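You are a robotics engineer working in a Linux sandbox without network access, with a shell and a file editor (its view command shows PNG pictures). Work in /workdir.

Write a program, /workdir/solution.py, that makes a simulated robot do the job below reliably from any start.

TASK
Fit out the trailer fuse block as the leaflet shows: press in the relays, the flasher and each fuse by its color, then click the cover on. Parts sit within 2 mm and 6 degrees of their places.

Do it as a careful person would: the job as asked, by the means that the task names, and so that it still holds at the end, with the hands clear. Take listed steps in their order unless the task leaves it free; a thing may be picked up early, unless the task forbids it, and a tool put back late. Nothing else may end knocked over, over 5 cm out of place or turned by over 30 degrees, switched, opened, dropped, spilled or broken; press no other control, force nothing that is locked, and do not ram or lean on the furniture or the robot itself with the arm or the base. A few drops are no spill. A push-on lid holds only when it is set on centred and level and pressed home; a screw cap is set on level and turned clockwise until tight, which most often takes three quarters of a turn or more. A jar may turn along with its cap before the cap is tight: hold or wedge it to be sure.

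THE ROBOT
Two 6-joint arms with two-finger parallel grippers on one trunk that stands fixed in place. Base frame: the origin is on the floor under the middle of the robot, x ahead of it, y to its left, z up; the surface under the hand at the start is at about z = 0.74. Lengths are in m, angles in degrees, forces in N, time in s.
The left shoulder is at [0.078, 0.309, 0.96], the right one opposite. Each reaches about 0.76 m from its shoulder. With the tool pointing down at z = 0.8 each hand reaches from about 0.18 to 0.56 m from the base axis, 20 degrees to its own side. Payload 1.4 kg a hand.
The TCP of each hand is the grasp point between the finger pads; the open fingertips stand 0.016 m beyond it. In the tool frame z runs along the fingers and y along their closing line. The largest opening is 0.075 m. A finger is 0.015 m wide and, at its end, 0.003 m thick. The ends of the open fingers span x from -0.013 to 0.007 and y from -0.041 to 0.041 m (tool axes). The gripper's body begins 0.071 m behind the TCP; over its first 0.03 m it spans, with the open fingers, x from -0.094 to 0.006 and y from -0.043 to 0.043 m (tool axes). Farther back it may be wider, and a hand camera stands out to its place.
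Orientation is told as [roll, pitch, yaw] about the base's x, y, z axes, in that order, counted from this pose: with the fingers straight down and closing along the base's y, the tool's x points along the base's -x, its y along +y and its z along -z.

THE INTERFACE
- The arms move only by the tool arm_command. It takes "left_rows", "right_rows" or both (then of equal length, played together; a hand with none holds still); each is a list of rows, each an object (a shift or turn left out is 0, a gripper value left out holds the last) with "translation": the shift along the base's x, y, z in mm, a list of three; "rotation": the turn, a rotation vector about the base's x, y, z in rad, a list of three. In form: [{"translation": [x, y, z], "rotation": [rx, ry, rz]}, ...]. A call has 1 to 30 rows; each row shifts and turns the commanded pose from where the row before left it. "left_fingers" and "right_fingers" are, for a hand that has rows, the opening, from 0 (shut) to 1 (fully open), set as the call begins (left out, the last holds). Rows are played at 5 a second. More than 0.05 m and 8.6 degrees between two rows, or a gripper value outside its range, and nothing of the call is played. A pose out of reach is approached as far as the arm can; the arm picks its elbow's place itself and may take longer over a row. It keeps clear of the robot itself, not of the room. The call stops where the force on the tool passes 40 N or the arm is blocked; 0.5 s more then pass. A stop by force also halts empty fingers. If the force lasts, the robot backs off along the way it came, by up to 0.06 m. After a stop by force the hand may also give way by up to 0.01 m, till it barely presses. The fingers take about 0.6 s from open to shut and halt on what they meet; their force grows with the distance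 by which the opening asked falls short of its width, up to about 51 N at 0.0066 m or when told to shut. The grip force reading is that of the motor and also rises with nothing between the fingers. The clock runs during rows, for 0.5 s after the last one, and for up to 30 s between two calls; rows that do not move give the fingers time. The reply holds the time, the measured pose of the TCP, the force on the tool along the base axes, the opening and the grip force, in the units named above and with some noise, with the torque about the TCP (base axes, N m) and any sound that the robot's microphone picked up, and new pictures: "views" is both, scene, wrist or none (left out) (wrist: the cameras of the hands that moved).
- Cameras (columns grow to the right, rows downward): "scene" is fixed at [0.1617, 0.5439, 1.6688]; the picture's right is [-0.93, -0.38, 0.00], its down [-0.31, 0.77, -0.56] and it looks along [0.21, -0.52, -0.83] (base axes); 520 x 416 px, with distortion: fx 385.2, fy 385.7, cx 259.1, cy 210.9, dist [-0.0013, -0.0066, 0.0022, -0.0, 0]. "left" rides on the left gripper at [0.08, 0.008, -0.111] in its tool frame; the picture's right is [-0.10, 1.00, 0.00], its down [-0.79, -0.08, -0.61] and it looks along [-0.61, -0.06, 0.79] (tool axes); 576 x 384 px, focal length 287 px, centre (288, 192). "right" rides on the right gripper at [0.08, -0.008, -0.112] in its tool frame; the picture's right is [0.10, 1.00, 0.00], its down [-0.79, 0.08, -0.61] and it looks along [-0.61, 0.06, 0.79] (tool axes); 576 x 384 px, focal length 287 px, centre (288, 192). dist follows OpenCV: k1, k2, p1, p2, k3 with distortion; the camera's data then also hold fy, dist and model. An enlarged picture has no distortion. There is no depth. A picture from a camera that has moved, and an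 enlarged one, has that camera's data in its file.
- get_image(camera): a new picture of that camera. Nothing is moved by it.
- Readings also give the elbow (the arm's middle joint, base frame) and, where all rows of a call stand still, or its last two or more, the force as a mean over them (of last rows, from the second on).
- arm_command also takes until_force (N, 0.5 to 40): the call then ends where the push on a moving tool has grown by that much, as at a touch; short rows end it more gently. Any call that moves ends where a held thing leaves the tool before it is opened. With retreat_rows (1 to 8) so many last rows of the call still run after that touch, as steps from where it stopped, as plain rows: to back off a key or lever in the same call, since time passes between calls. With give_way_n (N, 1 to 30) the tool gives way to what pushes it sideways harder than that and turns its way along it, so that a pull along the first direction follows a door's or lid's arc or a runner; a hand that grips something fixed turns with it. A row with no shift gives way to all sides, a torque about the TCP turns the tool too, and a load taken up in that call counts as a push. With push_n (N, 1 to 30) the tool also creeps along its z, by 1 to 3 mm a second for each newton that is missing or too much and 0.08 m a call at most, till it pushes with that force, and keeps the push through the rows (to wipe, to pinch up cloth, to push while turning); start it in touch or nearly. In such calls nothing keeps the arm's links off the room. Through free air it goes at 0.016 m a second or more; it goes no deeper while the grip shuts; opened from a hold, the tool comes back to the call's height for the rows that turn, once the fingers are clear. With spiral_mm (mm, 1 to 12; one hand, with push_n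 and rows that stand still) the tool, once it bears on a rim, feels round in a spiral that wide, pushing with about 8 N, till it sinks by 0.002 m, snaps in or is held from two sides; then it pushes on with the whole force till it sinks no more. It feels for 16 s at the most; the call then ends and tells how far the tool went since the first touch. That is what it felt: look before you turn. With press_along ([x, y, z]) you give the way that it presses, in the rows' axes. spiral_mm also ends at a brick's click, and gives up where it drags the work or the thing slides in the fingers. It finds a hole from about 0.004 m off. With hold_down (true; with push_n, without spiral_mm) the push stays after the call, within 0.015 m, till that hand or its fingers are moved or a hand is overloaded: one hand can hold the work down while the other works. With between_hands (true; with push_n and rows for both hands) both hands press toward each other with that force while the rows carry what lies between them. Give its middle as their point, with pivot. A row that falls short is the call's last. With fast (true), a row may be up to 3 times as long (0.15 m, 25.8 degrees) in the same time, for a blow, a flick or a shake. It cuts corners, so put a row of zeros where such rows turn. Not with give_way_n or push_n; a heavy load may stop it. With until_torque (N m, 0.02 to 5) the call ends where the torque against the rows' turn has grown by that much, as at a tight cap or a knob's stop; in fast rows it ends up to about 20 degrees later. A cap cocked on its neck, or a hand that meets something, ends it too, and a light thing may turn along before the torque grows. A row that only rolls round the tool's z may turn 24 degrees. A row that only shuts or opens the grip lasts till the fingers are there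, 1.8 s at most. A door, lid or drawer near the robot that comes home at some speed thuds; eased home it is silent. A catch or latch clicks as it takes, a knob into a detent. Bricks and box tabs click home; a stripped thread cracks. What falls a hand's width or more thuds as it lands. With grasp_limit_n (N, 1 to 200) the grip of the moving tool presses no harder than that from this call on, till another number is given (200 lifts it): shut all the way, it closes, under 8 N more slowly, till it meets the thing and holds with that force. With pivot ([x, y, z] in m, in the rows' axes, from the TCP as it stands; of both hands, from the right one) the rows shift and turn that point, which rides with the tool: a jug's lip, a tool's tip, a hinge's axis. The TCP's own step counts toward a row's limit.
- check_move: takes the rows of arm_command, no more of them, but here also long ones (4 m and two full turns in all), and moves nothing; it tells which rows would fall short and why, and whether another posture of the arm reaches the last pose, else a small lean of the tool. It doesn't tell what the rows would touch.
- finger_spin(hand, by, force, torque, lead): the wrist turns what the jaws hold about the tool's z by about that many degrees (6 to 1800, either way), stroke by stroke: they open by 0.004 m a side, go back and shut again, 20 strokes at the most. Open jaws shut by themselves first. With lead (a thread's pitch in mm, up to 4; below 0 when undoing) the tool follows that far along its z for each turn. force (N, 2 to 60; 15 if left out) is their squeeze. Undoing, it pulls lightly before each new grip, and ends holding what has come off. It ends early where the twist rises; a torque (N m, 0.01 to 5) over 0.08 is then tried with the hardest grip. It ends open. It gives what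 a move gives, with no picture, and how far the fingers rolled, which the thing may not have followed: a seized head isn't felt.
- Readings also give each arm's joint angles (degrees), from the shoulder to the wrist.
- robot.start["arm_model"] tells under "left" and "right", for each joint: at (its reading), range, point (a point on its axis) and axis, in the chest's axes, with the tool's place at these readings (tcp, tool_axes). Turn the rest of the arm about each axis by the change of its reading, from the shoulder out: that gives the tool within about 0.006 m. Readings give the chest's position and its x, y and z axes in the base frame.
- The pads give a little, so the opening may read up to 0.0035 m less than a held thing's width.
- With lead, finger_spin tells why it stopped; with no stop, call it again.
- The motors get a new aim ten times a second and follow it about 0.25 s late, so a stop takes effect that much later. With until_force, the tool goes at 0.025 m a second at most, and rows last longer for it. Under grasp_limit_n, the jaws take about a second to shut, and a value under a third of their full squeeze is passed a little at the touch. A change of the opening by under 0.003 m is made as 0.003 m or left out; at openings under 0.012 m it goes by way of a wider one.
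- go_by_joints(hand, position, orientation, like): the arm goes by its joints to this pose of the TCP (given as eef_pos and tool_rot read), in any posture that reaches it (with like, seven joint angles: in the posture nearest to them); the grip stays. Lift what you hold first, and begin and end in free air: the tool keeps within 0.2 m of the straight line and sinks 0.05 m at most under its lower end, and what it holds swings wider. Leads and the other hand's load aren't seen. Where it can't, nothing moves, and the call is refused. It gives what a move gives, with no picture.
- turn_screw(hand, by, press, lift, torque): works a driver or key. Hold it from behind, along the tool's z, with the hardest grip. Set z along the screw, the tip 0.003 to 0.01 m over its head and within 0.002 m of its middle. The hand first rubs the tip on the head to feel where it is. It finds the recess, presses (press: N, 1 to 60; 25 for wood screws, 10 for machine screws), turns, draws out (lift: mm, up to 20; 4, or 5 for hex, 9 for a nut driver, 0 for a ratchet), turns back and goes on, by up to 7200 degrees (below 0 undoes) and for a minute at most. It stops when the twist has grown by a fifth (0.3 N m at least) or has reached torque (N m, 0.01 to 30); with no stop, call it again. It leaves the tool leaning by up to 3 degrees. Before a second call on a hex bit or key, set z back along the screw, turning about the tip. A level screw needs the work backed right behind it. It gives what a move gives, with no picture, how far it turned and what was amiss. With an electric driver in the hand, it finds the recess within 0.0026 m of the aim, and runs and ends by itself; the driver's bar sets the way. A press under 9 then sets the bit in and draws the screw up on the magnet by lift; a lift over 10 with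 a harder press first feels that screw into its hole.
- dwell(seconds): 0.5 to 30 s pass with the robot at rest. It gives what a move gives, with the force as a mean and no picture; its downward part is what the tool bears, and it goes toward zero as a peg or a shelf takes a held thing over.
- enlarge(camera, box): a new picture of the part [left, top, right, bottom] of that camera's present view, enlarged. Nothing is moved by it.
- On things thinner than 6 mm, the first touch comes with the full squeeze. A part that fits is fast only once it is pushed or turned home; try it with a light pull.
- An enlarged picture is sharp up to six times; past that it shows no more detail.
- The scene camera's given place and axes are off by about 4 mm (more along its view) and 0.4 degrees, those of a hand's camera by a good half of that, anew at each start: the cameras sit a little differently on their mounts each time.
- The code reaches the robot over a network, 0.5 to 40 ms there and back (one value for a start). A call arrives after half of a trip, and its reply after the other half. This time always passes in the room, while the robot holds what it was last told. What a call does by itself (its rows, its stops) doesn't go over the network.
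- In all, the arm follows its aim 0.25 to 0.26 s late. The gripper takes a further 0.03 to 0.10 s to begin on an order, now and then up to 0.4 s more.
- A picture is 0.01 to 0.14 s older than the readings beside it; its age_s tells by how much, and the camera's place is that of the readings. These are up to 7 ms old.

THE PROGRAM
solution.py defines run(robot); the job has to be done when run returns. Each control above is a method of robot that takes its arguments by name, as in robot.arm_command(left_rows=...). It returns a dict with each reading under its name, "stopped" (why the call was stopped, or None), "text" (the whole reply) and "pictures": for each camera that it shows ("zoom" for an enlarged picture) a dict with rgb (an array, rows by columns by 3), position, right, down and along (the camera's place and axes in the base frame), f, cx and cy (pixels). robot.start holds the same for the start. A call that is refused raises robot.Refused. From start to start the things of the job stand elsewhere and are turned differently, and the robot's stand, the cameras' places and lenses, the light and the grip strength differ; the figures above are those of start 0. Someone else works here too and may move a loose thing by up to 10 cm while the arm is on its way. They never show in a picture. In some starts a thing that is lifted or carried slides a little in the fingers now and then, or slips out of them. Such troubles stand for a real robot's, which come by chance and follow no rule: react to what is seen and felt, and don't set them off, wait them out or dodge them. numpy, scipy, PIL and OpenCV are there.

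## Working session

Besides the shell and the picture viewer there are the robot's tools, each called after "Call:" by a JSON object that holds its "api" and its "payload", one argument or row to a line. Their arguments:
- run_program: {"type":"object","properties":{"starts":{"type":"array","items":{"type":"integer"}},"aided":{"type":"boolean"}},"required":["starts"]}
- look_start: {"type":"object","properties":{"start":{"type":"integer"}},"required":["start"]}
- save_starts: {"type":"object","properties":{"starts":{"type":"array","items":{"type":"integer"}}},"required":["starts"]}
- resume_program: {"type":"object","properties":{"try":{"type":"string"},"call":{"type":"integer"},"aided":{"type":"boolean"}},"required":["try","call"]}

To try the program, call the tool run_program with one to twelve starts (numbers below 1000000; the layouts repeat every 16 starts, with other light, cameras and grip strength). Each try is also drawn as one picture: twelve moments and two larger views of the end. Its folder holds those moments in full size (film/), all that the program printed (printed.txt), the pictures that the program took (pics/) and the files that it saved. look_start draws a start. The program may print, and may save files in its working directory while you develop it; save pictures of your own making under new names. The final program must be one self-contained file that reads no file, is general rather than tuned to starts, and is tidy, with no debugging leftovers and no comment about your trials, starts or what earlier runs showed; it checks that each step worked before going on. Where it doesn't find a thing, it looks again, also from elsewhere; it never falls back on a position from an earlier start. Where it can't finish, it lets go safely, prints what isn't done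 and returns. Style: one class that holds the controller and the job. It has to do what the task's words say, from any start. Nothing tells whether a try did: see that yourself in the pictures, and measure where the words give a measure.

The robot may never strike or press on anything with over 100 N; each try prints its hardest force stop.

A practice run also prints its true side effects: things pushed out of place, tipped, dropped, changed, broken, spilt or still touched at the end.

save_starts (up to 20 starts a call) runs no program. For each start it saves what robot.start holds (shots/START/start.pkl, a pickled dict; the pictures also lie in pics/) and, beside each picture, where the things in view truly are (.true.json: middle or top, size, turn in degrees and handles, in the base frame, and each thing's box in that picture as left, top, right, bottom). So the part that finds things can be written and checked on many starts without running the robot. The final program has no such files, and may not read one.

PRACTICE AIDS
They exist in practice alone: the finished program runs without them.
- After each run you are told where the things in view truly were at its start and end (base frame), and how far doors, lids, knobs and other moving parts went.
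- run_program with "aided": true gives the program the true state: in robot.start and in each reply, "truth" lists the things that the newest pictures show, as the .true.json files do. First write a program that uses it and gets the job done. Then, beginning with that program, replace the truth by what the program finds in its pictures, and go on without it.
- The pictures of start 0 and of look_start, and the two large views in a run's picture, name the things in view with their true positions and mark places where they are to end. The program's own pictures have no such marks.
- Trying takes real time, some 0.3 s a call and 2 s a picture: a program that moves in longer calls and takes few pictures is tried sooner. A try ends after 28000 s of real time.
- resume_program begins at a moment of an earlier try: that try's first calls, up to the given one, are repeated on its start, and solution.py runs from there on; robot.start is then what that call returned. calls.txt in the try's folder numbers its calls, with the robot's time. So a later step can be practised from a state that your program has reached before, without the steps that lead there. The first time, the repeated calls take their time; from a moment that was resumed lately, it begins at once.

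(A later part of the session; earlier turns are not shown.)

View /workdir/v/a.png

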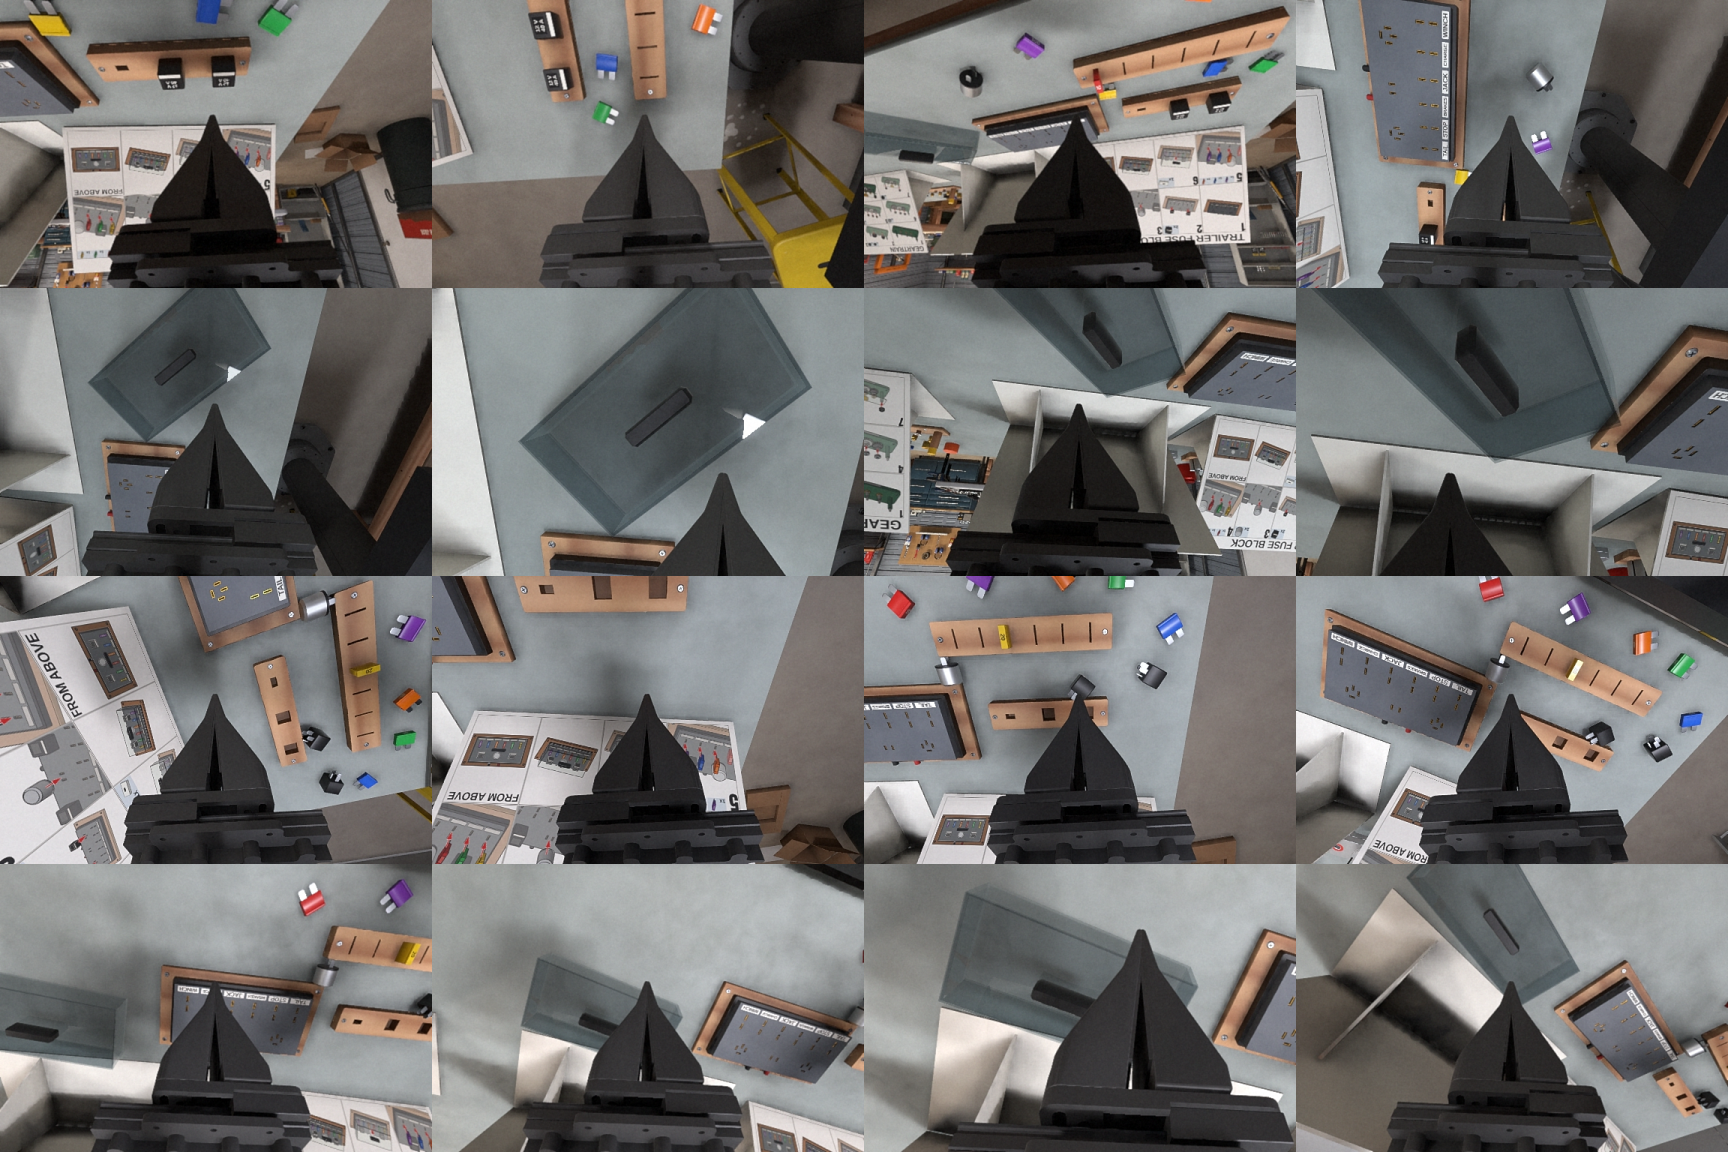

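```bash
cd /workdir; ls; wc -l src/*.py dbg.py
```

```text
__pycache__
build.sh
cal.pkl
dbg.py
dev.py
job.py
kin.py
mont.py
pics
runs
shots
show.py
solution.py
src
start0
t1.py
t10.py
t11.py
t2.py
t3.py
t4.py
t5.py
t6.py
t7.py
t8.py
t9.py
v
vis.py
  206 src/a_geometry.py
  132 src/b_block.py
   67 src/c_room.py
   86 src/d_parts.py
  111 src/e_fit.py
  245 src/m_core.py
   62 src/n_cal.py
   56 dbg.py
  965 total
```

```bash
cd /workdir; cat src/a_geometry.py src/b_block.py
```

```text
"""Fits out the trailer fuse block: relays, flasher, six fuses and the cover."""
import itertools
from types import SimpleNamespace

import cv2
import numpy as np
from scipy.ndimage import gaussian_filter1d
from scipy.optimize import least_squares
from scipy.spatial import ConvexHull
from scipy.spatial.transform import Rotation

MM = 0.001
HANDS = ("left", "right")
SIDE = {"left": -1, "right": 1}
TABLE_Z = 0.74


# ---------------------------------------------------------------- poses

def rot(vector):
    return cv2.Rodrigues(np.asarray(vector, float))[0]


def rotvec(matrix):
    return Rotation.from_matrix(matrix).as_rotvec()


def pose(rotation=None, position=(0, 0, 0)):
    out = np.eye(4)
    out[:3, 3] = position
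    if rotation is not None:
        out[:3, :3] = rotation
    return out


def shift(x=0.0, y=0.0, z=0.0):
    return pose(None, (x, y, z))


def turn(axis, degrees):
    return pose(rot(np.eye(3)["xyz".index(axis)] * np.radians(degrees)))


def twist(x):
    return pose(rot(x[3:6]), x[:3])


def untwist(T):
    return np.r_[T[:3, 3], rotvec(T[:3, :3])]


def inv(T):
    return pose(T[:3, :3].T, -T[:3, :3].T @ T[:3, 3])


def at(T, points):
    return np.asarray(points) @ T[:3, :3].T + T[:3, 3]


def unit(v):
    return v / np.maximum(np.linalg.norm(v, axis=-1, keepdims=True), 1e-12)


def angle_between(A, B):
    return np.degrees(np.linalg.norm(rotvec(A[:3, :3].T @ B[:3, :3])))


def between(A, B, t):
    """The pose at the fraction t of the straight way from A to B."""
    return pose(rot(t * rotvec(B[:3, :3] @ A[:3, :3].T)) @ A[:3, :3], A[:3, 3] + t * (B[:3, 3] - A[:3, 3]))


def yaw_of(T):
    return np.degrees(np.arctan2(T[1, 0], T[0, 0]))


DOWN = pose(np.diag([-1.0, 1.0, -1.0]))


def tool_pose(position, yaw=0.0, lean=0.0):
    """Fingers down, turned by yaw; with a lean they point away from the camera's side."""
    return shift(*position) @ turn("z", yaw) @ turn("y", -lean) @ DOWN


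# ---------------------------------------------------------------- the arms

SHOULDER = np.array([0.06, 0.3, 0.96])
LINKS = np.array([[0.02, 0, 0], [0, 0, 0.264], [0.245, 0, 0.06], [0.074, 0, 0], [0, 0, 0], [0.1663, 0, -0.044]])
FLANGE = np.array([[0, 0, 1.0], [0, 1, 0], [-1, 0, 0]])
LOWEST = np.array([-148, -88, 20, -88, 2, -118.0])
HIGHEST = np.array([173, 118, 175, 88, 178, 118.0])
FRICTION = np.array([0.5, 1.1, 1.1, 0.95, 0.8, 0.7])       # degrees by which a joint trails its aim
STIFFNESS = np.array([80, 80, 80, 10, 10, 10.0])           # N m / rad
PLAY = np.array([0.125, 0, 0, 0.15, 0.15, 0.07])           # degrees of backlash, to each side
SAG = np.array([0, 0.05, 0.07, 0.35, 0.35, 0])             # degrees per N m of weight
MASSES = np.array([1.4, 1.0, 0.45, 0.4, 0.6])
WIDEST = 0.075


def chain(hand, q):
    """The tool's pose, and a point and the direction of each joint's axis."""
    s = SIDE[hand]
    axes = np.array([[0, 0, s], [0, 1, 0], [0, 1, 0], [0, 1, 0], [0, 0, -s], [s, 0, 0]], float)
    R, p = np.eye(3), SHOULDER * [1, -s, 1]
    points, directions = [], []
    for axis, angle, link in zip(axes, np.radians(q - np.array([0, 0, 90, 0, 90, 0])), LINKS):
        points.append(p)
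        directions.append(R @ axis)
        R = R @ rot(axis * angle)
        p = p + R @ link
    return pose(R @ FLANGE, p), np.array(points), np.array(directions)


def forward(hand, q):
    return chain(hand, q)[0]


def jacobian(hand, q, point=None):
    T, points, axes = chain(hand, q)
    return np.vstack([np.cross(axes, (T[:3, 3] if point is None else point) - points).T, axes.T])


def inverse(hand, T):
    """Joint angles for one pose or for a stack of poses; NaN where the arm is too short."""
    s = SIDE[hand]
    R = T[..., :3, :3]
    wrist = T[..., :3, 3] - LINKS[5, 0] * R[..., 2] + LINKS[5, 2] * R[..., 0] - SHOULDER * [1, -s, 1]
    swing = np.arctan2(wrist[..., 1], wrist[..., 0])
    M = R @ FLANGE.T
    ahead = np.cos(swing)[..., None] * M[..., 0, :] + np.sin(swing)[..., None] * M[..., 1, :]
    aside = np.cos(swing)[..., None] * M[..., 1, :] - np.sin(swing)[..., None] * M[..., 0, :]
    pitch = np.arctan2(-M[..., 2, 0], ahead[..., 0])
    x = np.hypot(wrist[..., 0], wrist[..., 1]) - LINKS[0, 0] - LINKS[3, 0] * np.cos(pitch)
    z = wrist[..., 2] + LINKS[3, 0] * np.sin(pitch)
    upper, fore = LINKS[1, 2], np.linalg.norm(LINKS[2])
    with np.errstate(invalid="ignore"):
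        bend = np.arccos((x * x + z * z - upper ** 2 - fore ** 2) / (2 * upper * fore))
    lift = np.arctan2(x, z) - np.arctan2(fore * np.sin(bend), upper + fore * np.cos(bend))
    elbow = bend + np.arctan2(LINKS[2, 2], LINKS[2, 0])
    return np.degrees(np.stack([s * swing, lift, elbow, pitch - lift - elbow + np.pi / 2,
                                np.pi / 2 - s * np.arcsin(np.clip(aside[..., 0], -1, 1)),
                                s * np.arctan2(-aside[..., 2], aside[..., 1])], -1))


def joint_room(q):
    """Degrees that are left to the nearest joint limit."""
    return np.nan_to_num(np.minimum(q - LOWEST, HIGHEST - q).min(-1), nan=-99.0)


def give(hand, q, trend):
    """Degrees by which sag and backlash set the links off from the motors."""
    T, points, axes = chain(hand, q)
    centres = np.vstack([(points[1:4] + points[2:5]) / 2, points[4] + np.outer([0.03, 0.08], T[:3, 2])])
    weights = np.outer(MASSES, [0, 0, -9.81])
    load = np.array([axes[j] @ np.cross(centres - points[j], weights)[max(j - 1, 0):].sum(0) for j in range(6)])
    return SAG * load + PLAY * np.clip(load / 0.1 - trend, -1, 1)


def nominal_mount(hand):
    s = SIDE[hand]
    u, _, v = np.linalg.svd(np.array([[0.0976 * s, 0.9952, 0], [-0.787, 0.077 * s, -0.6122],
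                                      [-0.6092, 0.06 * s, 0.7907]]).T)
    return pose(u @ v, [0.0794, -0.00775 * s, -0.112])


# ---------------------------------------------------------------- pictures

PICTURE, FOCAL = np.array([576, 384]), 287.0


def pixels(view, points):
    """Where points, given in the camera's frame, lie in its picture."""
    return points[..., :2] / np.maximum(points[..., 2:], 1e-4) * view.f + view.centre


def project(view, points):
    return pixels(view, at(inv(view.camera), points))


def rays(view, uv):
    flat = (np.asarray(uv, float) - view.centre) / view.f
    return np.concatenate([flat, np.ones(flat.shape[:-1] + (1,))], -1) @ view.camera[:3, :3].T


def on_plane(view, uv, z):
    ray, eye = rays(view, uv), view.camera[:3, 3]
    return eye + ray * ((z - eye[2]) / np.minimum(ray[..., 2], -1e-3))[..., None]


def sample(image, uv):
    flat = np.asarray(uv, np.float32).reshape(-1, 2)
    count = len(flat)
    flat = np.vstack([flat, np.zeros((-count % 256 or 256, 2), np.float32)]).reshape(-1, 256, 2)
    out = cv2.remap(image, flat, None, cv2.INTER_LINEAR, borderMode=cv2.BORDER_REPLICATE)
    return out.reshape((-1,) + image.shape[2:])[:count].reshape(np.shape(uv)[:-1] + image.shape[2:])


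def in_picture(view, uv, margin=0):
    return ((uv >= margin) & (uv <= np.array(view.rgb.shape[1::-1]) - 1 - margin)).all(-1)


def peak_place(values, index):
    """The position of each row's peak at index, to a fraction of a step."""
    rows = np.arange(len(values))
    before, top, after = (values[rows, index + k] for k in (-1, 0, 1))
    return index + np.clip(0.5 * (before - after) / np.minimum(before - 2 * top + after, -1e-6), -1, 1)

# ---------------------------------------------------------------- the block
# Its frame lies in the middle of its top: x from the labels to the relays, y to the left.

BLOCK_HEIGHT = 0.038
FUSE_ROW, RELAY_ROW = -22.0, 26.2
FUSE_PITCH, RELAY_SPACING = 34.0, 64.9
LABELS = np.array([[-44.55, (2.5 - i) * FUSE_PITCH, 0] for i in range(6)]) * MM


def block_marks():
    """Points on the rims of the labels (bright) and the slots (dark), with their outward normals."""
    marks = [(x / MM, y / MM, 4.14, 15.13, 1) for x, y, _ in LABELS]
    marks += [(FUSE_ROW + dx, y / MM, 5.15, 1.7, -1) for _, y, _ in LABELS for dx in (-8.15, 8.15)]
    for side in (-1, 1):
        y = side * RELAY_SPACING
        marks += [(RELAY_ROW + dx, y + dy, 4.25, 1.65, -1) for dx, dy in ((-1, -8.4), (-1, 8.4), (-7, 0))]
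        marks += [(RELAY_ROW + 8, y, 1.65, 4.25, -1), (RELAY_ROW, side * 6.0, 4.25, 1.65, -1)]
    rows = []
    for x, y, a, b, shade in marks:
        along_x, along_y = (3, 8) if shade > 0 else (3, 1) if a > b else (1, 3)
        for s in (-1, 1):
            rows += [(x + s * a, y + 0.9 * b * ((2 * k + 1) / along_y - 1), 0, s, 0, 0, shade) for k in range(along_y)]
            rows += [(x + 0.9 * a * ((2 * k + 1) / along_x - 1), y + s * b, 0, 0, s, 0, shade) for k in range(along_x)]
    rows = np.array(rows)
    return SimpleNamespace(points=rows[:, :3] * MM, normals=rows[:, 3:6], bright=rows[:, 6] > 0)


MARKS = block_marks()


def fit_block(view, T, reaches=(4, 3, 2, 1, 1), visible=None):
    """Refines the block's pose T in the camera's frame; also gives its information matrix and support."""
    image = cv2.GaussianBlur(view.rgb.astype(np.float32), (0, 0), 0.6)
    light, blue = image.mean(2), 2 * image[..., 2] - 1.1 * image[..., 0]
    keep = slice(None) if visible is None else visible
    points, normals, bright = MARKS.points[keep], MARKS.normals[keep], MARKS.bright[keep]
    tangents = np.cross(normals, [0, 0, 1.0])
    start = T
    for reach in np.array(reaches) * MM:
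        steps = np.linspace(-1, 1, 41) * (reach + 0.8 * MM)
        probes = (points[:, None, None] + normals[:, None, None] * steps[:, None, None]
                  + tangents[:, None, None] * np.array([[-0.7], [0], [0.7]]) * MM)
        uv = pixels(view, at(T, probes))
        profile = np.where(bright[:, None], -sample(light, uv).mean(2), sample(blue, uv).mean(2))
        width = max(0.3 * MM, reach / 6) / (steps[1] - steps[0])
        slope = gaussian_filter1d(profile, width, axis=1, order=1, mode="nearest") * width * 2.5
        best = np.clip((slope * np.exp(-0.35 * (steps / reach) ** 2)).argmax(1), 1, 39)
        ok = (in_picture(view, uv, 1).all((1, 2)) & (best > 1) & (best < 39)
              & (slope[np.arange(len(best)), best] > np.where(bright, 20, 10)))
        if ok.sum() < 30:
            return None
        found = points + normals * (steps[0] + peak_place(slope, best) * (steps[1] - steps[0]))[:, None]
        planes = unit(np.cross(at(T, found[ok]), tangents[ok] @ T[:3, :3].T))
        swell = np.zeros(2)
        for k in range(6):
            local = planes @ T[:3, :3]
            grow = (local * normals[ok]).sum(1)[:, None] * np.c_[bright[ok], ~bright[ok]]
            miss = (at(T, points[ok]) * planes).sum(1) + grow @ swell
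            J = np.c_[local, np.cross(points[ok], local), grow]
            weight = 1 / (1 + (miss / (reach * (0.5 if k < 2 else 0.25))) ** 2) ** 2 / (0.3 * MM) ** 2
            prior = 1 / np.array([0.02] * 3 + [0.1] * 3 + [0.1 * MM] * 2) ** 2
            information = J.T @ (J * weight[:, None]) + np.diag(prior)
            x = -np.linalg.solve(information, J.T @ (weight * miss) + prior * np.r_[untwist(inv(start) @ T), swell])
            T, swell = T @ twist(x), swell + x[6:]
    good = abs(miss) < 0.4 * MM
    return SimpleNamespace(pose=T, spread=np.linalg.inv(information)[:6, :6], support=int(good.sum()),
                           slots=int((good & ~bright[ok]).sum()))


def find_block(view, guess, span=0.04):
    """Looks for the row of white labels around a guess of the block's pose in the camera's frame."""
    x, y = np.meshgrid(np.arange(-0.06 - span, 0.06 + span, MM), np.arange(-0.11 - span, 0.11 + span, MM),
                       indexing="ij")
    uv = pixels(view, at(guess, np.dstack([x, y, 0 * x])))
    white = cv2.morphologyEx(np.log(sample(view.rgb.min(2).astype(np.float32), uv) + 10),
                             cv2.MORPH_CLOSE, np.ones((7, 1)))
    white = cv2.morphologyEx(white, cv2.MORPH_TOPHAT, np.ones((15, 15)))
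    _, _, stats, centres = cv2.connectedComponentsWithStats(((white > 0.45) & in_picture(view, uv)).astype(np.uint8),
                                                            connectivity=4)
    labels = np.array([[x[0, 0] + v * MM, y[0, 0] + u * MM, 0] for (u, v), (_, _, w, h, area) in zip(centres, stats)
                       if 120 < area < 420 and 22 < w < 40 and h < 19])
    row = []
    for first, second in itertools.permutations(labels, 2):
        pitch = second - first
        if 0.029 < np.linalg.norm(pitch) < 0.039 and pitch[1] < -0.026:
            k = np.round((labels - first) @ pitch / (pitch @ pitch))
            member = ((np.linalg.norm(labels - first - k[:, None] * pitch, axis=1) < 0.003 + 0.002 * abs(k))
                      & (k >= 0) & (k < 6))
            if member.sum() > len(row):
                row = np.c_[labels[member], k[member]]
    if len(row) < 2:
        return None
    seen, index = pixels(view, at(guess, row[:, :3])), row[:, 3].astype(int)
    fits = []
    for first in range(6 - index.max()):
        def miss(x):
            error = pixels(view, at(guess @ twist(x), LABELS[index + first])) - seen
            return np.r_[error.ravel() * 570 / view.f, x / [span, span, 0.008, 0.04, 0.04, 0.1]]
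        fits.append(fit_block(view, guess @ twist(least_squares(miss, np.zeros(6), x_scale=0.01).x)))
    return max((fit for fit in fits if fit and fit.support > 120 and fit.slots > 40),
               key=lambda fit: fit.support, default=None)


# ---------------------------------------------------------------- the fingers

FINGERTIPS = np.array([[5.1, -39.25, 16.0], [5.1, 39.25, 16.0]]) * MM


def find_fingertips(views, mount):
    """The pixels of the open fingers' ends: they stay dark while the room behind them changes."""
    image = np.sort([view.rgb.mean(2) for view in views], axis=0)[-2].astype(np.float32)
    dz, dy = np.meshgrid(np.arange(12, -16, -0.1), np.arange(-14, 14, 0.1), indexing="ij")
    found = []
    for tip in FINGERTIPS:
        uv = pixels(views[0], at(inv(mount), tip + np.dstack([0 * dy, dy, dz]) * MM))
        patch = sample(image, uv)
        dark = np.percentile(patch, 3)
        level = dark + 0.25 * (np.percentile(patch, 75) - dark)
        for _ in range(2):
            _, blobs = cv2.connectedComponents((patch < level).astype(np.uint8))
            if not blobs[-1].any():
                return None
            finger = blobs == np.bincount(blobs[-1][blobs[-1] > 0]).argmax()
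            row = int(finger.any(1).argmax())
            column = int(np.flatnonzero(finger[row]).mean())
            if not 20 < row < len(patch) - 40:
                return None
            level = (patch[row - 20:row - 10, column].mean() + patch[row + 15:row + 35, column].min()) / 2
        found.append(uv[row + 1, int(round(np.flatnonzero(finger[row + 8]).mean()))])
    return np.array(found)
```

```bash
cd /workdir; cat src/c_room.py src/d_parts.py src/e_fit.py
```

```text
# ---------------------------------------------------------------- room for the hands

def box(T, size):
    return SimpleNamespace(pose=T, inverse=inv(T), half=np.asarray(size, float) / 2)


def shape_box(shape, T):
    low, high = shape.corners.min(0), shape.corners.max(0)
    return box(T @ shift(*(low + high) / 2), high - low)


def box_distance(one, points):
    out = abs(at(one.inverse, points)) - one.half
    return np.linalg.norm(np.maximum(out, 0), axis=-1) + np.minimum(out.max(-1), 0)


def hand_balls(gap):
    """Balls (x, y, z, radius) in the tool's frame that fill the fingers, the gripper and its camera."""
    balls = []
    for z, back in ((14.5, -6), (8, -12), (0, -19), (-10, -29), (-20, -40), (-30, -54), (-40, -71), (-50, -88),
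                    (-66, -88)):
        radius = 1.5 + 0.105 * (14.5 - z)
        front = 5 + 0.06 * (16 - z) - radius
        for x in np.linspace(front, back, int((front - back) / (6 + radius)) + 2):
            balls += [(x, s * (gap / MM / 2 + radius), z, radius) for s in (-1, 1)]
    balls += [(x, y, -86, 16) for x in (-80, -44, -8) for y in (-30, 0, 30)]
    balls += [(-44, 0, -120, 34), (-44, 0, -166, 48), (88, 0, -120, 24), (50, 0, -128, 12), (15, 0, -130, 12)]
    return np.array(balls) * MM


def placed(poses, balls):
    """The centres of the balls for each of a stack of poses."""
    return balls[:, :3] @ poses[:, :3, :3].transpose(0, 2, 1) + poses[:, None, :3, 3]


def clearance(hand, poses, balls, boxes):
    """For a stack of tool poses, the least distance of the hand and the wrist from the boxes."""
    wrist = poses[:, :3, 3] - LINKS[5, 0] * poses[:, :3, 2] + LINKS[5, 2] * poses[:, :3, 0]
    across = unit(np.cross([0, 0, 1.0], wrist - SHOULDER * [1, -SIDE[hand], 1]))
    motor = wrist + 0.06 * unit(np.cross(poses[:, :3, 2], across))
    centres, radii = np.concatenate([placed(poses, balls), motor[:, None]], 1), np.r_[balls[:, 3], 0.04]
    least = np.full(len(poses), 1.0)
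    for one in boxes:
        near = box_distance(one, poses[:, :3, 3]) < np.minimum(least, 0.06) + 0.26
        if near.any():
            least[near] = np.minimum(least[near], (box_distance(one, centres[near]) - radii).min(1))
    return least


def arm_balls(hand, q):
    """Balls in the base frame that fill the whole arm."""
    T, joints, _ = chain(hand, q)
    links = [(*(a + (b - a) * t), 0.05) for a, b in zip(joints[1:4], joints[2:5]) for t in (0.25, 0.5, 0.75, 1)]
    return np.vstack([links, np.c_[at(T, COARSE_HAND[:, :3]), COARSE_HAND[:, 3]]])


def ball_distance(first, second):
    return (np.linalg.norm(first[:, None, :3] - second[:, :3], axis=2) - first[:, 3:] - second[:, 3]).min()


COARSE_HAND = np.array([(0, 0, 5, 35), (-25, 0, -40, 48), (-44, 0, -90, 60), (-44, 0, -150, 50), (85, 0, -120, 30),
                        (30, 0, -128, 20)]) * MM
TABLE = box(shift(0.5, 0, TABLE_Z - 0.1), (3, 3, 0.2))
STAND = [box(shift(0.04, 0, 0.83), (0.26, 0.89, 0.085))] + [box(shift(0.06, y, 0.95), (0.13, 0.12, 0.3))
                                                            for y in (-0.3, 0.3)]
LEAFLET_LEAN = 25

# ---------------------------------------------------------------- the parts
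# A part's frame is the block's when it is seated, with its origin in the middle of the body's underside.

def slab(half_x, half_y, low, high, bevel=0.0, x=0.0):
    """The corners, in mm, of a box with bevelled edges."""
    half = np.array([half_x, half_y, (high - low) / 2])
    return [(x, 0, (high + low) / 2) + signs * (half - bevel * cut)
            for signs in itertools.product((-1, 1), repeat=3) for cut in 1 - np.eye(3)]


def drum(*levels):
    return [(r * np.cos(a), r * np.sin(a), z) for r, z in levels for a in np.arange(32) * np.pi / 16]


def blade(x, y, width, length, crosswise=False):
    corners = [(s * (width / 2 - cut), t * 0.5, z) for cut, z in ((0, 0), (0, 1.8 - length), (1.45, -length))
               for s in (-1, 1) for t in (-1, 1)]
    return [(x + (b if crosswise else a), y + (a if crosswise else b), z) for a, b, z in corners]


def planes_of(corners):
    return np.unique(ConvexHull(np.array(corners) * MM).equations.round(6), axis=0)


def solids(pieces, spacing=1.5):
    """A shape of convex pieces (material, corners in mm): their planes, and points along their edges."""
    rows, planes = [], []
    for index, (_, corners) in enumerate(pieces):
        hull = ConvexHull(np.unique(np.round(corners, 4), axis=0) * MM)
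        planes.append(planes_of(corners))
        for face, corner in itertools.product(range(len(hull.simplices)), range(3)):
            other = hull.neighbors[face, corner]
            first, second = hull.equations[[face, other], :3]
            if other > face and first @ second < 0.9995:
                a, b = hull.points[np.delete(hull.simplices[face], corner)]
                count = int(np.linalg.norm(b - a) / (spacing * MM) + 0.3)
                rows += [np.r_[a + (b - a) * (k + 0.5) / count, unit(b - a), first, second, index] for k in range(count)]
    rows, corners = np.array(rows), np.vstack([corners for _, corners in pieces]) * MM
    extreme = (corners @ np.array(list(itertools.product((-1, 0.01, 1), repeat=3))).T).argmax(0)
    return SimpleNamespace(points=rows[:, :3], tangents=rows[:, 3:6], faces=rows[:, 6:12].reshape(-1, 2, 3),
                           piece=rows[:, 12].astype(int), planes=planes,
                           material=np.array([material for material, _ in pieces]),
                           corners=corners, hull=corners[np.unique(extreme)])


FUSE = solids([("colour", slab(14.6, 4.45, 0, 19.7, 1.0)), ("colour", slab(14.55, 5.05, 18.4, 21.65, 0.8))]
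              + [("blade", blade(x, 0, 8.1, 12.5)) for x in (-8.15, 8.15)])
RELAY = solids([("black", slab(14, 14, 0, 26.1, 1.35)), ("white", slab(1.9, 11.8, 26.1, 26.6, x=-10.0)),
                ("blade", blade(8, 0, 6.45, 10.9, True))]
               + [("blade", blade(x, y, 6.45, 10.9)) for x, y in ((-1, -8.4), (-1, 8.4), (-7, 0))])
FLASHER = solids([("black", drum((15.4, 0), (15.4, 3.1))), ("can", drum((15, 3.1), (15, 27), (12, 30)))]
                 + [("blade", blade(0, y, 6.45, 10.9)) for y in (-6, 6)])


def pierced(planes, points, towards):
    """Whether the rays from the points in the given directions pass through the convex piece."""
    height, rate = points @ planes[:, :3].T + planes[:, 3], towards @ planes[:, :3].T
    meet = -height / np.where(abs(rate) < 1e-9, 1e-9, rate)
    return np.where(rate < 0, meet, 0).max(1) < np.where(rate >= 0, meet, 9).min(1)


def outline(shape, eye, screens=()):
    """The points of the shape's outline that an eye sees, with the edge's direction and its outward normal.

    All is in the shape's frame; screens are the planes of other convex things that may hide it."""
    towards = unit(eye - shape.points)
    facing = (shape.faces * towards[:, None]).sum(2) > 0
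    index = np.flatnonzero(facing[:, 0] != facing[:, 1])
    points, tangents, towards, piece = shape.points[index], shape.tangents[index], towards[index], shape.piece[index]
    normals = unit(np.cross(tangents, towards))
    normals *= np.sign((normals * shape.faces[index].sum(1)).sum(1))[:, None]
    beside, seen = points + normals * 0.3 * MM, np.linalg.norm(np.cross(tangents, towards), axis=1) > 0.3
    for k, planes in enumerate(shape.planes):
        alike = (shape.material[piece] == shape.material[k]) & (piece != k)
        seen &= ~(pierced(planes, points + towards * MM, towards) & (piece != k))
        seen &= ~(pierced(planes, beside + towards * 0.1, -towards) & alike)
    for planes in screens:
        seen &= ~pierced(planes, points + towards * MM, towards)
    return SimpleNamespace(points=points[seen], tangents=tangents[seen], normals=normals[seen], piece=piece[seen],
                           material=shape.material[piece[seen]])


FINGERS = {side: planes_of([(x, side * y, z) for z, front, back, thick in ((16, 5.1, -6.5, 3), (-55, 10, -85, 18))
                            for x in (front, back) for y in (0, thick)]) for side in (-1, 1)}
GRIPPER = planes_of(slab(54, 54, -110, -56, x=-42))

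# ---------------------------------------------------------------- fitting shapes to pictures

def tones(view):
    """The picture with its darks spread, its colour differences stressed and its grain smoothed."""
    if not hasattr(view, "tones"):
        root = np.sqrt(cv2.GaussianBlur(view.rgb.astype(np.float32), (0, 0), 0.7) + 8)
        grey = root.mean(2, keepdims=True)
        view.tones = (grey + 1.5 * (root - grey)) / np.float32(np.sqrt(3))
    return view.tones


def edge_maps(view, scale):
    """How clearly an edge runs through each pixel of the shrunk picture, for twelve directions of its normal."""
    small = cv2.resize(tones(view), None, fx=scale, fy=scale, interpolation=cv2.INTER_AREA)
    gx, gy = cv2.Scharr(small, -1, 1, 0) / 16, cv2.Scharr(small, -1, 0, 1) / 16
    xx, xy, yy = (gx * gx).sum(2), (gx * gy).sum(2), (gy * gy).sum(2)
    maps = []
    for angle in np.arange(12) * np.pi / 12:
        c, s = np.float32(np.cos(angle)), np.float32(np.sin(angle))
        across = np.maximum(c * c * xx + 2 * c * s * xy + s * s * yy, 0)
        clear = np.sqrt(across / (across + 0.5)) * (across / (xx + yy + 1e-6)) ** 4
        maps.append(cv2.GaussianBlur(clear, (0, 0), 0.8))
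    return np.array(maps)


def screens_in(view, T):
    """The planes of what may hide things in this view, in the frame of the pose T."""
    return [planes @ inv(place) @ T for place, planes in getattr(view, "screens", ())]


def match_outline(view, shape, guesses, reach, step=0.8 * MM):
    """Slides each guessed pose's outline over the picture, by up to reach. Gives (score, pose), the best first."""
    depth = np.linalg.norm(guesses[0][:3, 3] - view.camera[:3, 3])
    scale = min(1.0, depth / (view.f * step))
    span = int(reach * view.f / depth * scale) + 1
    maps = np.pad(edge_maps(view, scale), ((0, 0), (span, span), (span, span)), constant_values=0.15)
    windows = np.lib.stride_tricks.sliding_window_view(maps, (2 * span + 1, 2 * span + 1), axis=(1, 2))
    found = []
    for T in guesses:
        seen = outline(shape, at(inv(T), view.camera[:3, 3]), screens_in(view, T))
        uv = project(view, at(T, seen.points))
        along = project(view, at(T, seen.points + seen.tangents * MM)) - uv
        way = np.round(np.arctan2(along[:, 0], -along[:, 1]) * 12 / np.pi).astype(int) % 12
        u, v = np.round((uv + 0.5) * scale - 0.5).astype(int).T
        inside = (u >= 0) & (v >= 0) & (u < windows.shape[2]) & (v < windows.shape[1])
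        weight = np.linalg.norm(along, axis=1) * depth / view.f / MM
        score = np.tensordot(weight[inside], windows[way[inside], v[inside], u[inside]] - 0.15, 1)
        score /= np.sqrt(weight.sum() + 20)
        row, column = np.unravel_index(score.argmax(), score.shape)
        middle = at(inv(view.camera), T[:3, 3])
        moved = np.r_[np.array([column - span, row - span]) / scale / view.f * middle[2], 0]
        found.append((score.max(), shift(*view.camera[:3, :3] @ moved) @ T))
    return sorted(found, key=lambda one: -one[0])


def edge_offsets(view, T, seen, reach):
    """For each outline point, how far out along its normal the picture's edge lies, and how clear it is."""
    steps = np.linspace(-1, 1, 41) * (reach + 0.6 * MM)
    probes = (seen.points[:, None, None] + seen.normals[:, None, None] * steps[:, None, None]
              + seen.tangents[:, None, None] * np.array([[-0.5], [0], [0.5]]) * MM)
    uv = project(view, at(T, probes))
    pixel = np.linalg.norm(T[:3, 3] - view.camera[:3, 3]) / view.f
    width = max(0.8 * pixel, 0.15 * MM, reach / 8) / (steps[1] - steps[0])
    slope = gaussian_filter1d(sample(tones(view), uv).mean(2), width, axis=1, order=1, mode="nearest")
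    slope = np.linalg.norm(slope, axis=2) * width * 2.5
    crest = np.zeros_like(slope, bool)
    crest[:, 1:-1] = (slope[:, 1:-1] >= slope[:, :-2]) & (slope[:, 1:-1] > slope[:, 2:])
    clear = crest * slope / (slope + 0.8)
    best = np.clip((clear * np.exp(-0.5 * (steps / reach) ** 2)).argmax(1), 1, 39)
    inside = in_picture(view, uv[:, 20, 1], 3)
    return (steps[0] + peak_place(slope, best) * (steps[1] - steps[0]),
            np.clip(clear[np.arange(len(best)), best] * 2 - 0.25, 0, 1) * inside, inside)


def fit_shape(views, shape, T, doubt, home=None, reaches=(2, 1.5, 1, 0.7, 0.5)):
    """Refines a shape's pose on the edges of one or more views.

    doubt is the covariance, in the shape's frame, of its way from the expected pose (home)."""
    home = T if home is None else home
    prior = np.linalg.inv(doubt)
    for reach in np.array(reaches) * MM:
        rows = []
        for view in views:
            eye = view.camera[:3, 3]
            seen = outline(shape, at(inv(T), eye), screens_in(view, T))
            if len(seen.points) < 8:
                continue
            offset, clear, inside = edge_offsets(view, T, seen, reach)
            found = at(T, seen.points + seen.normals * offset[:, None])
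            planes = unit(np.cross(found - eye, seen.tangents @ T[:3, :3].T))
            rows.append(np.c_[seen.points, planes, planes @ eye, clear, seen.piece][inside])
        if sum(map(len, rows)) < 15:
            return None
        rows = np.vstack(rows)
        points, planes, level, clear, piece = rows[:, :3], rows[:, 3:6], rows[:, 6], rows[:, 7], rows[:, 8].astype(int)
        for k in range(5):
            local = planes @ T[:3, :3]
            miss = (at(T, points) * planes).sum(1) - level
            J = np.c_[local, np.cross(points, local)]
            weight = clear / (1 + (miss / (reach * (0.8 if k < 2 else 0.5))) ** 2) ** 2 / (0.4 * MM) ** 2
            information = J.T @ (J * weight[:, None]) + prior
            T = T @ twist(-np.linalg.solve(information, J.T @ (weight * miss) + prior @ untwist(inv(home) @ T)))
    hits = clear * np.exp(-0.5 * (miss / (0.25 * MM)) ** 2)
    away = untwist(inv(home) @ T)
    return SimpleNamespace(pose=T, spread=np.linalg.inv(information), quality=hits.mean(), hits=hits,
                           material=shape.material[piece], piece=piece, strain=away @ prior @ away)


def doubt_of(millimetres, degrees):
    return np.diag(np.r_[np.broadcast_to(millimetres, 3) * MM, np.radians(np.broadcast_to(degrees, 3))] ** 2)
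```

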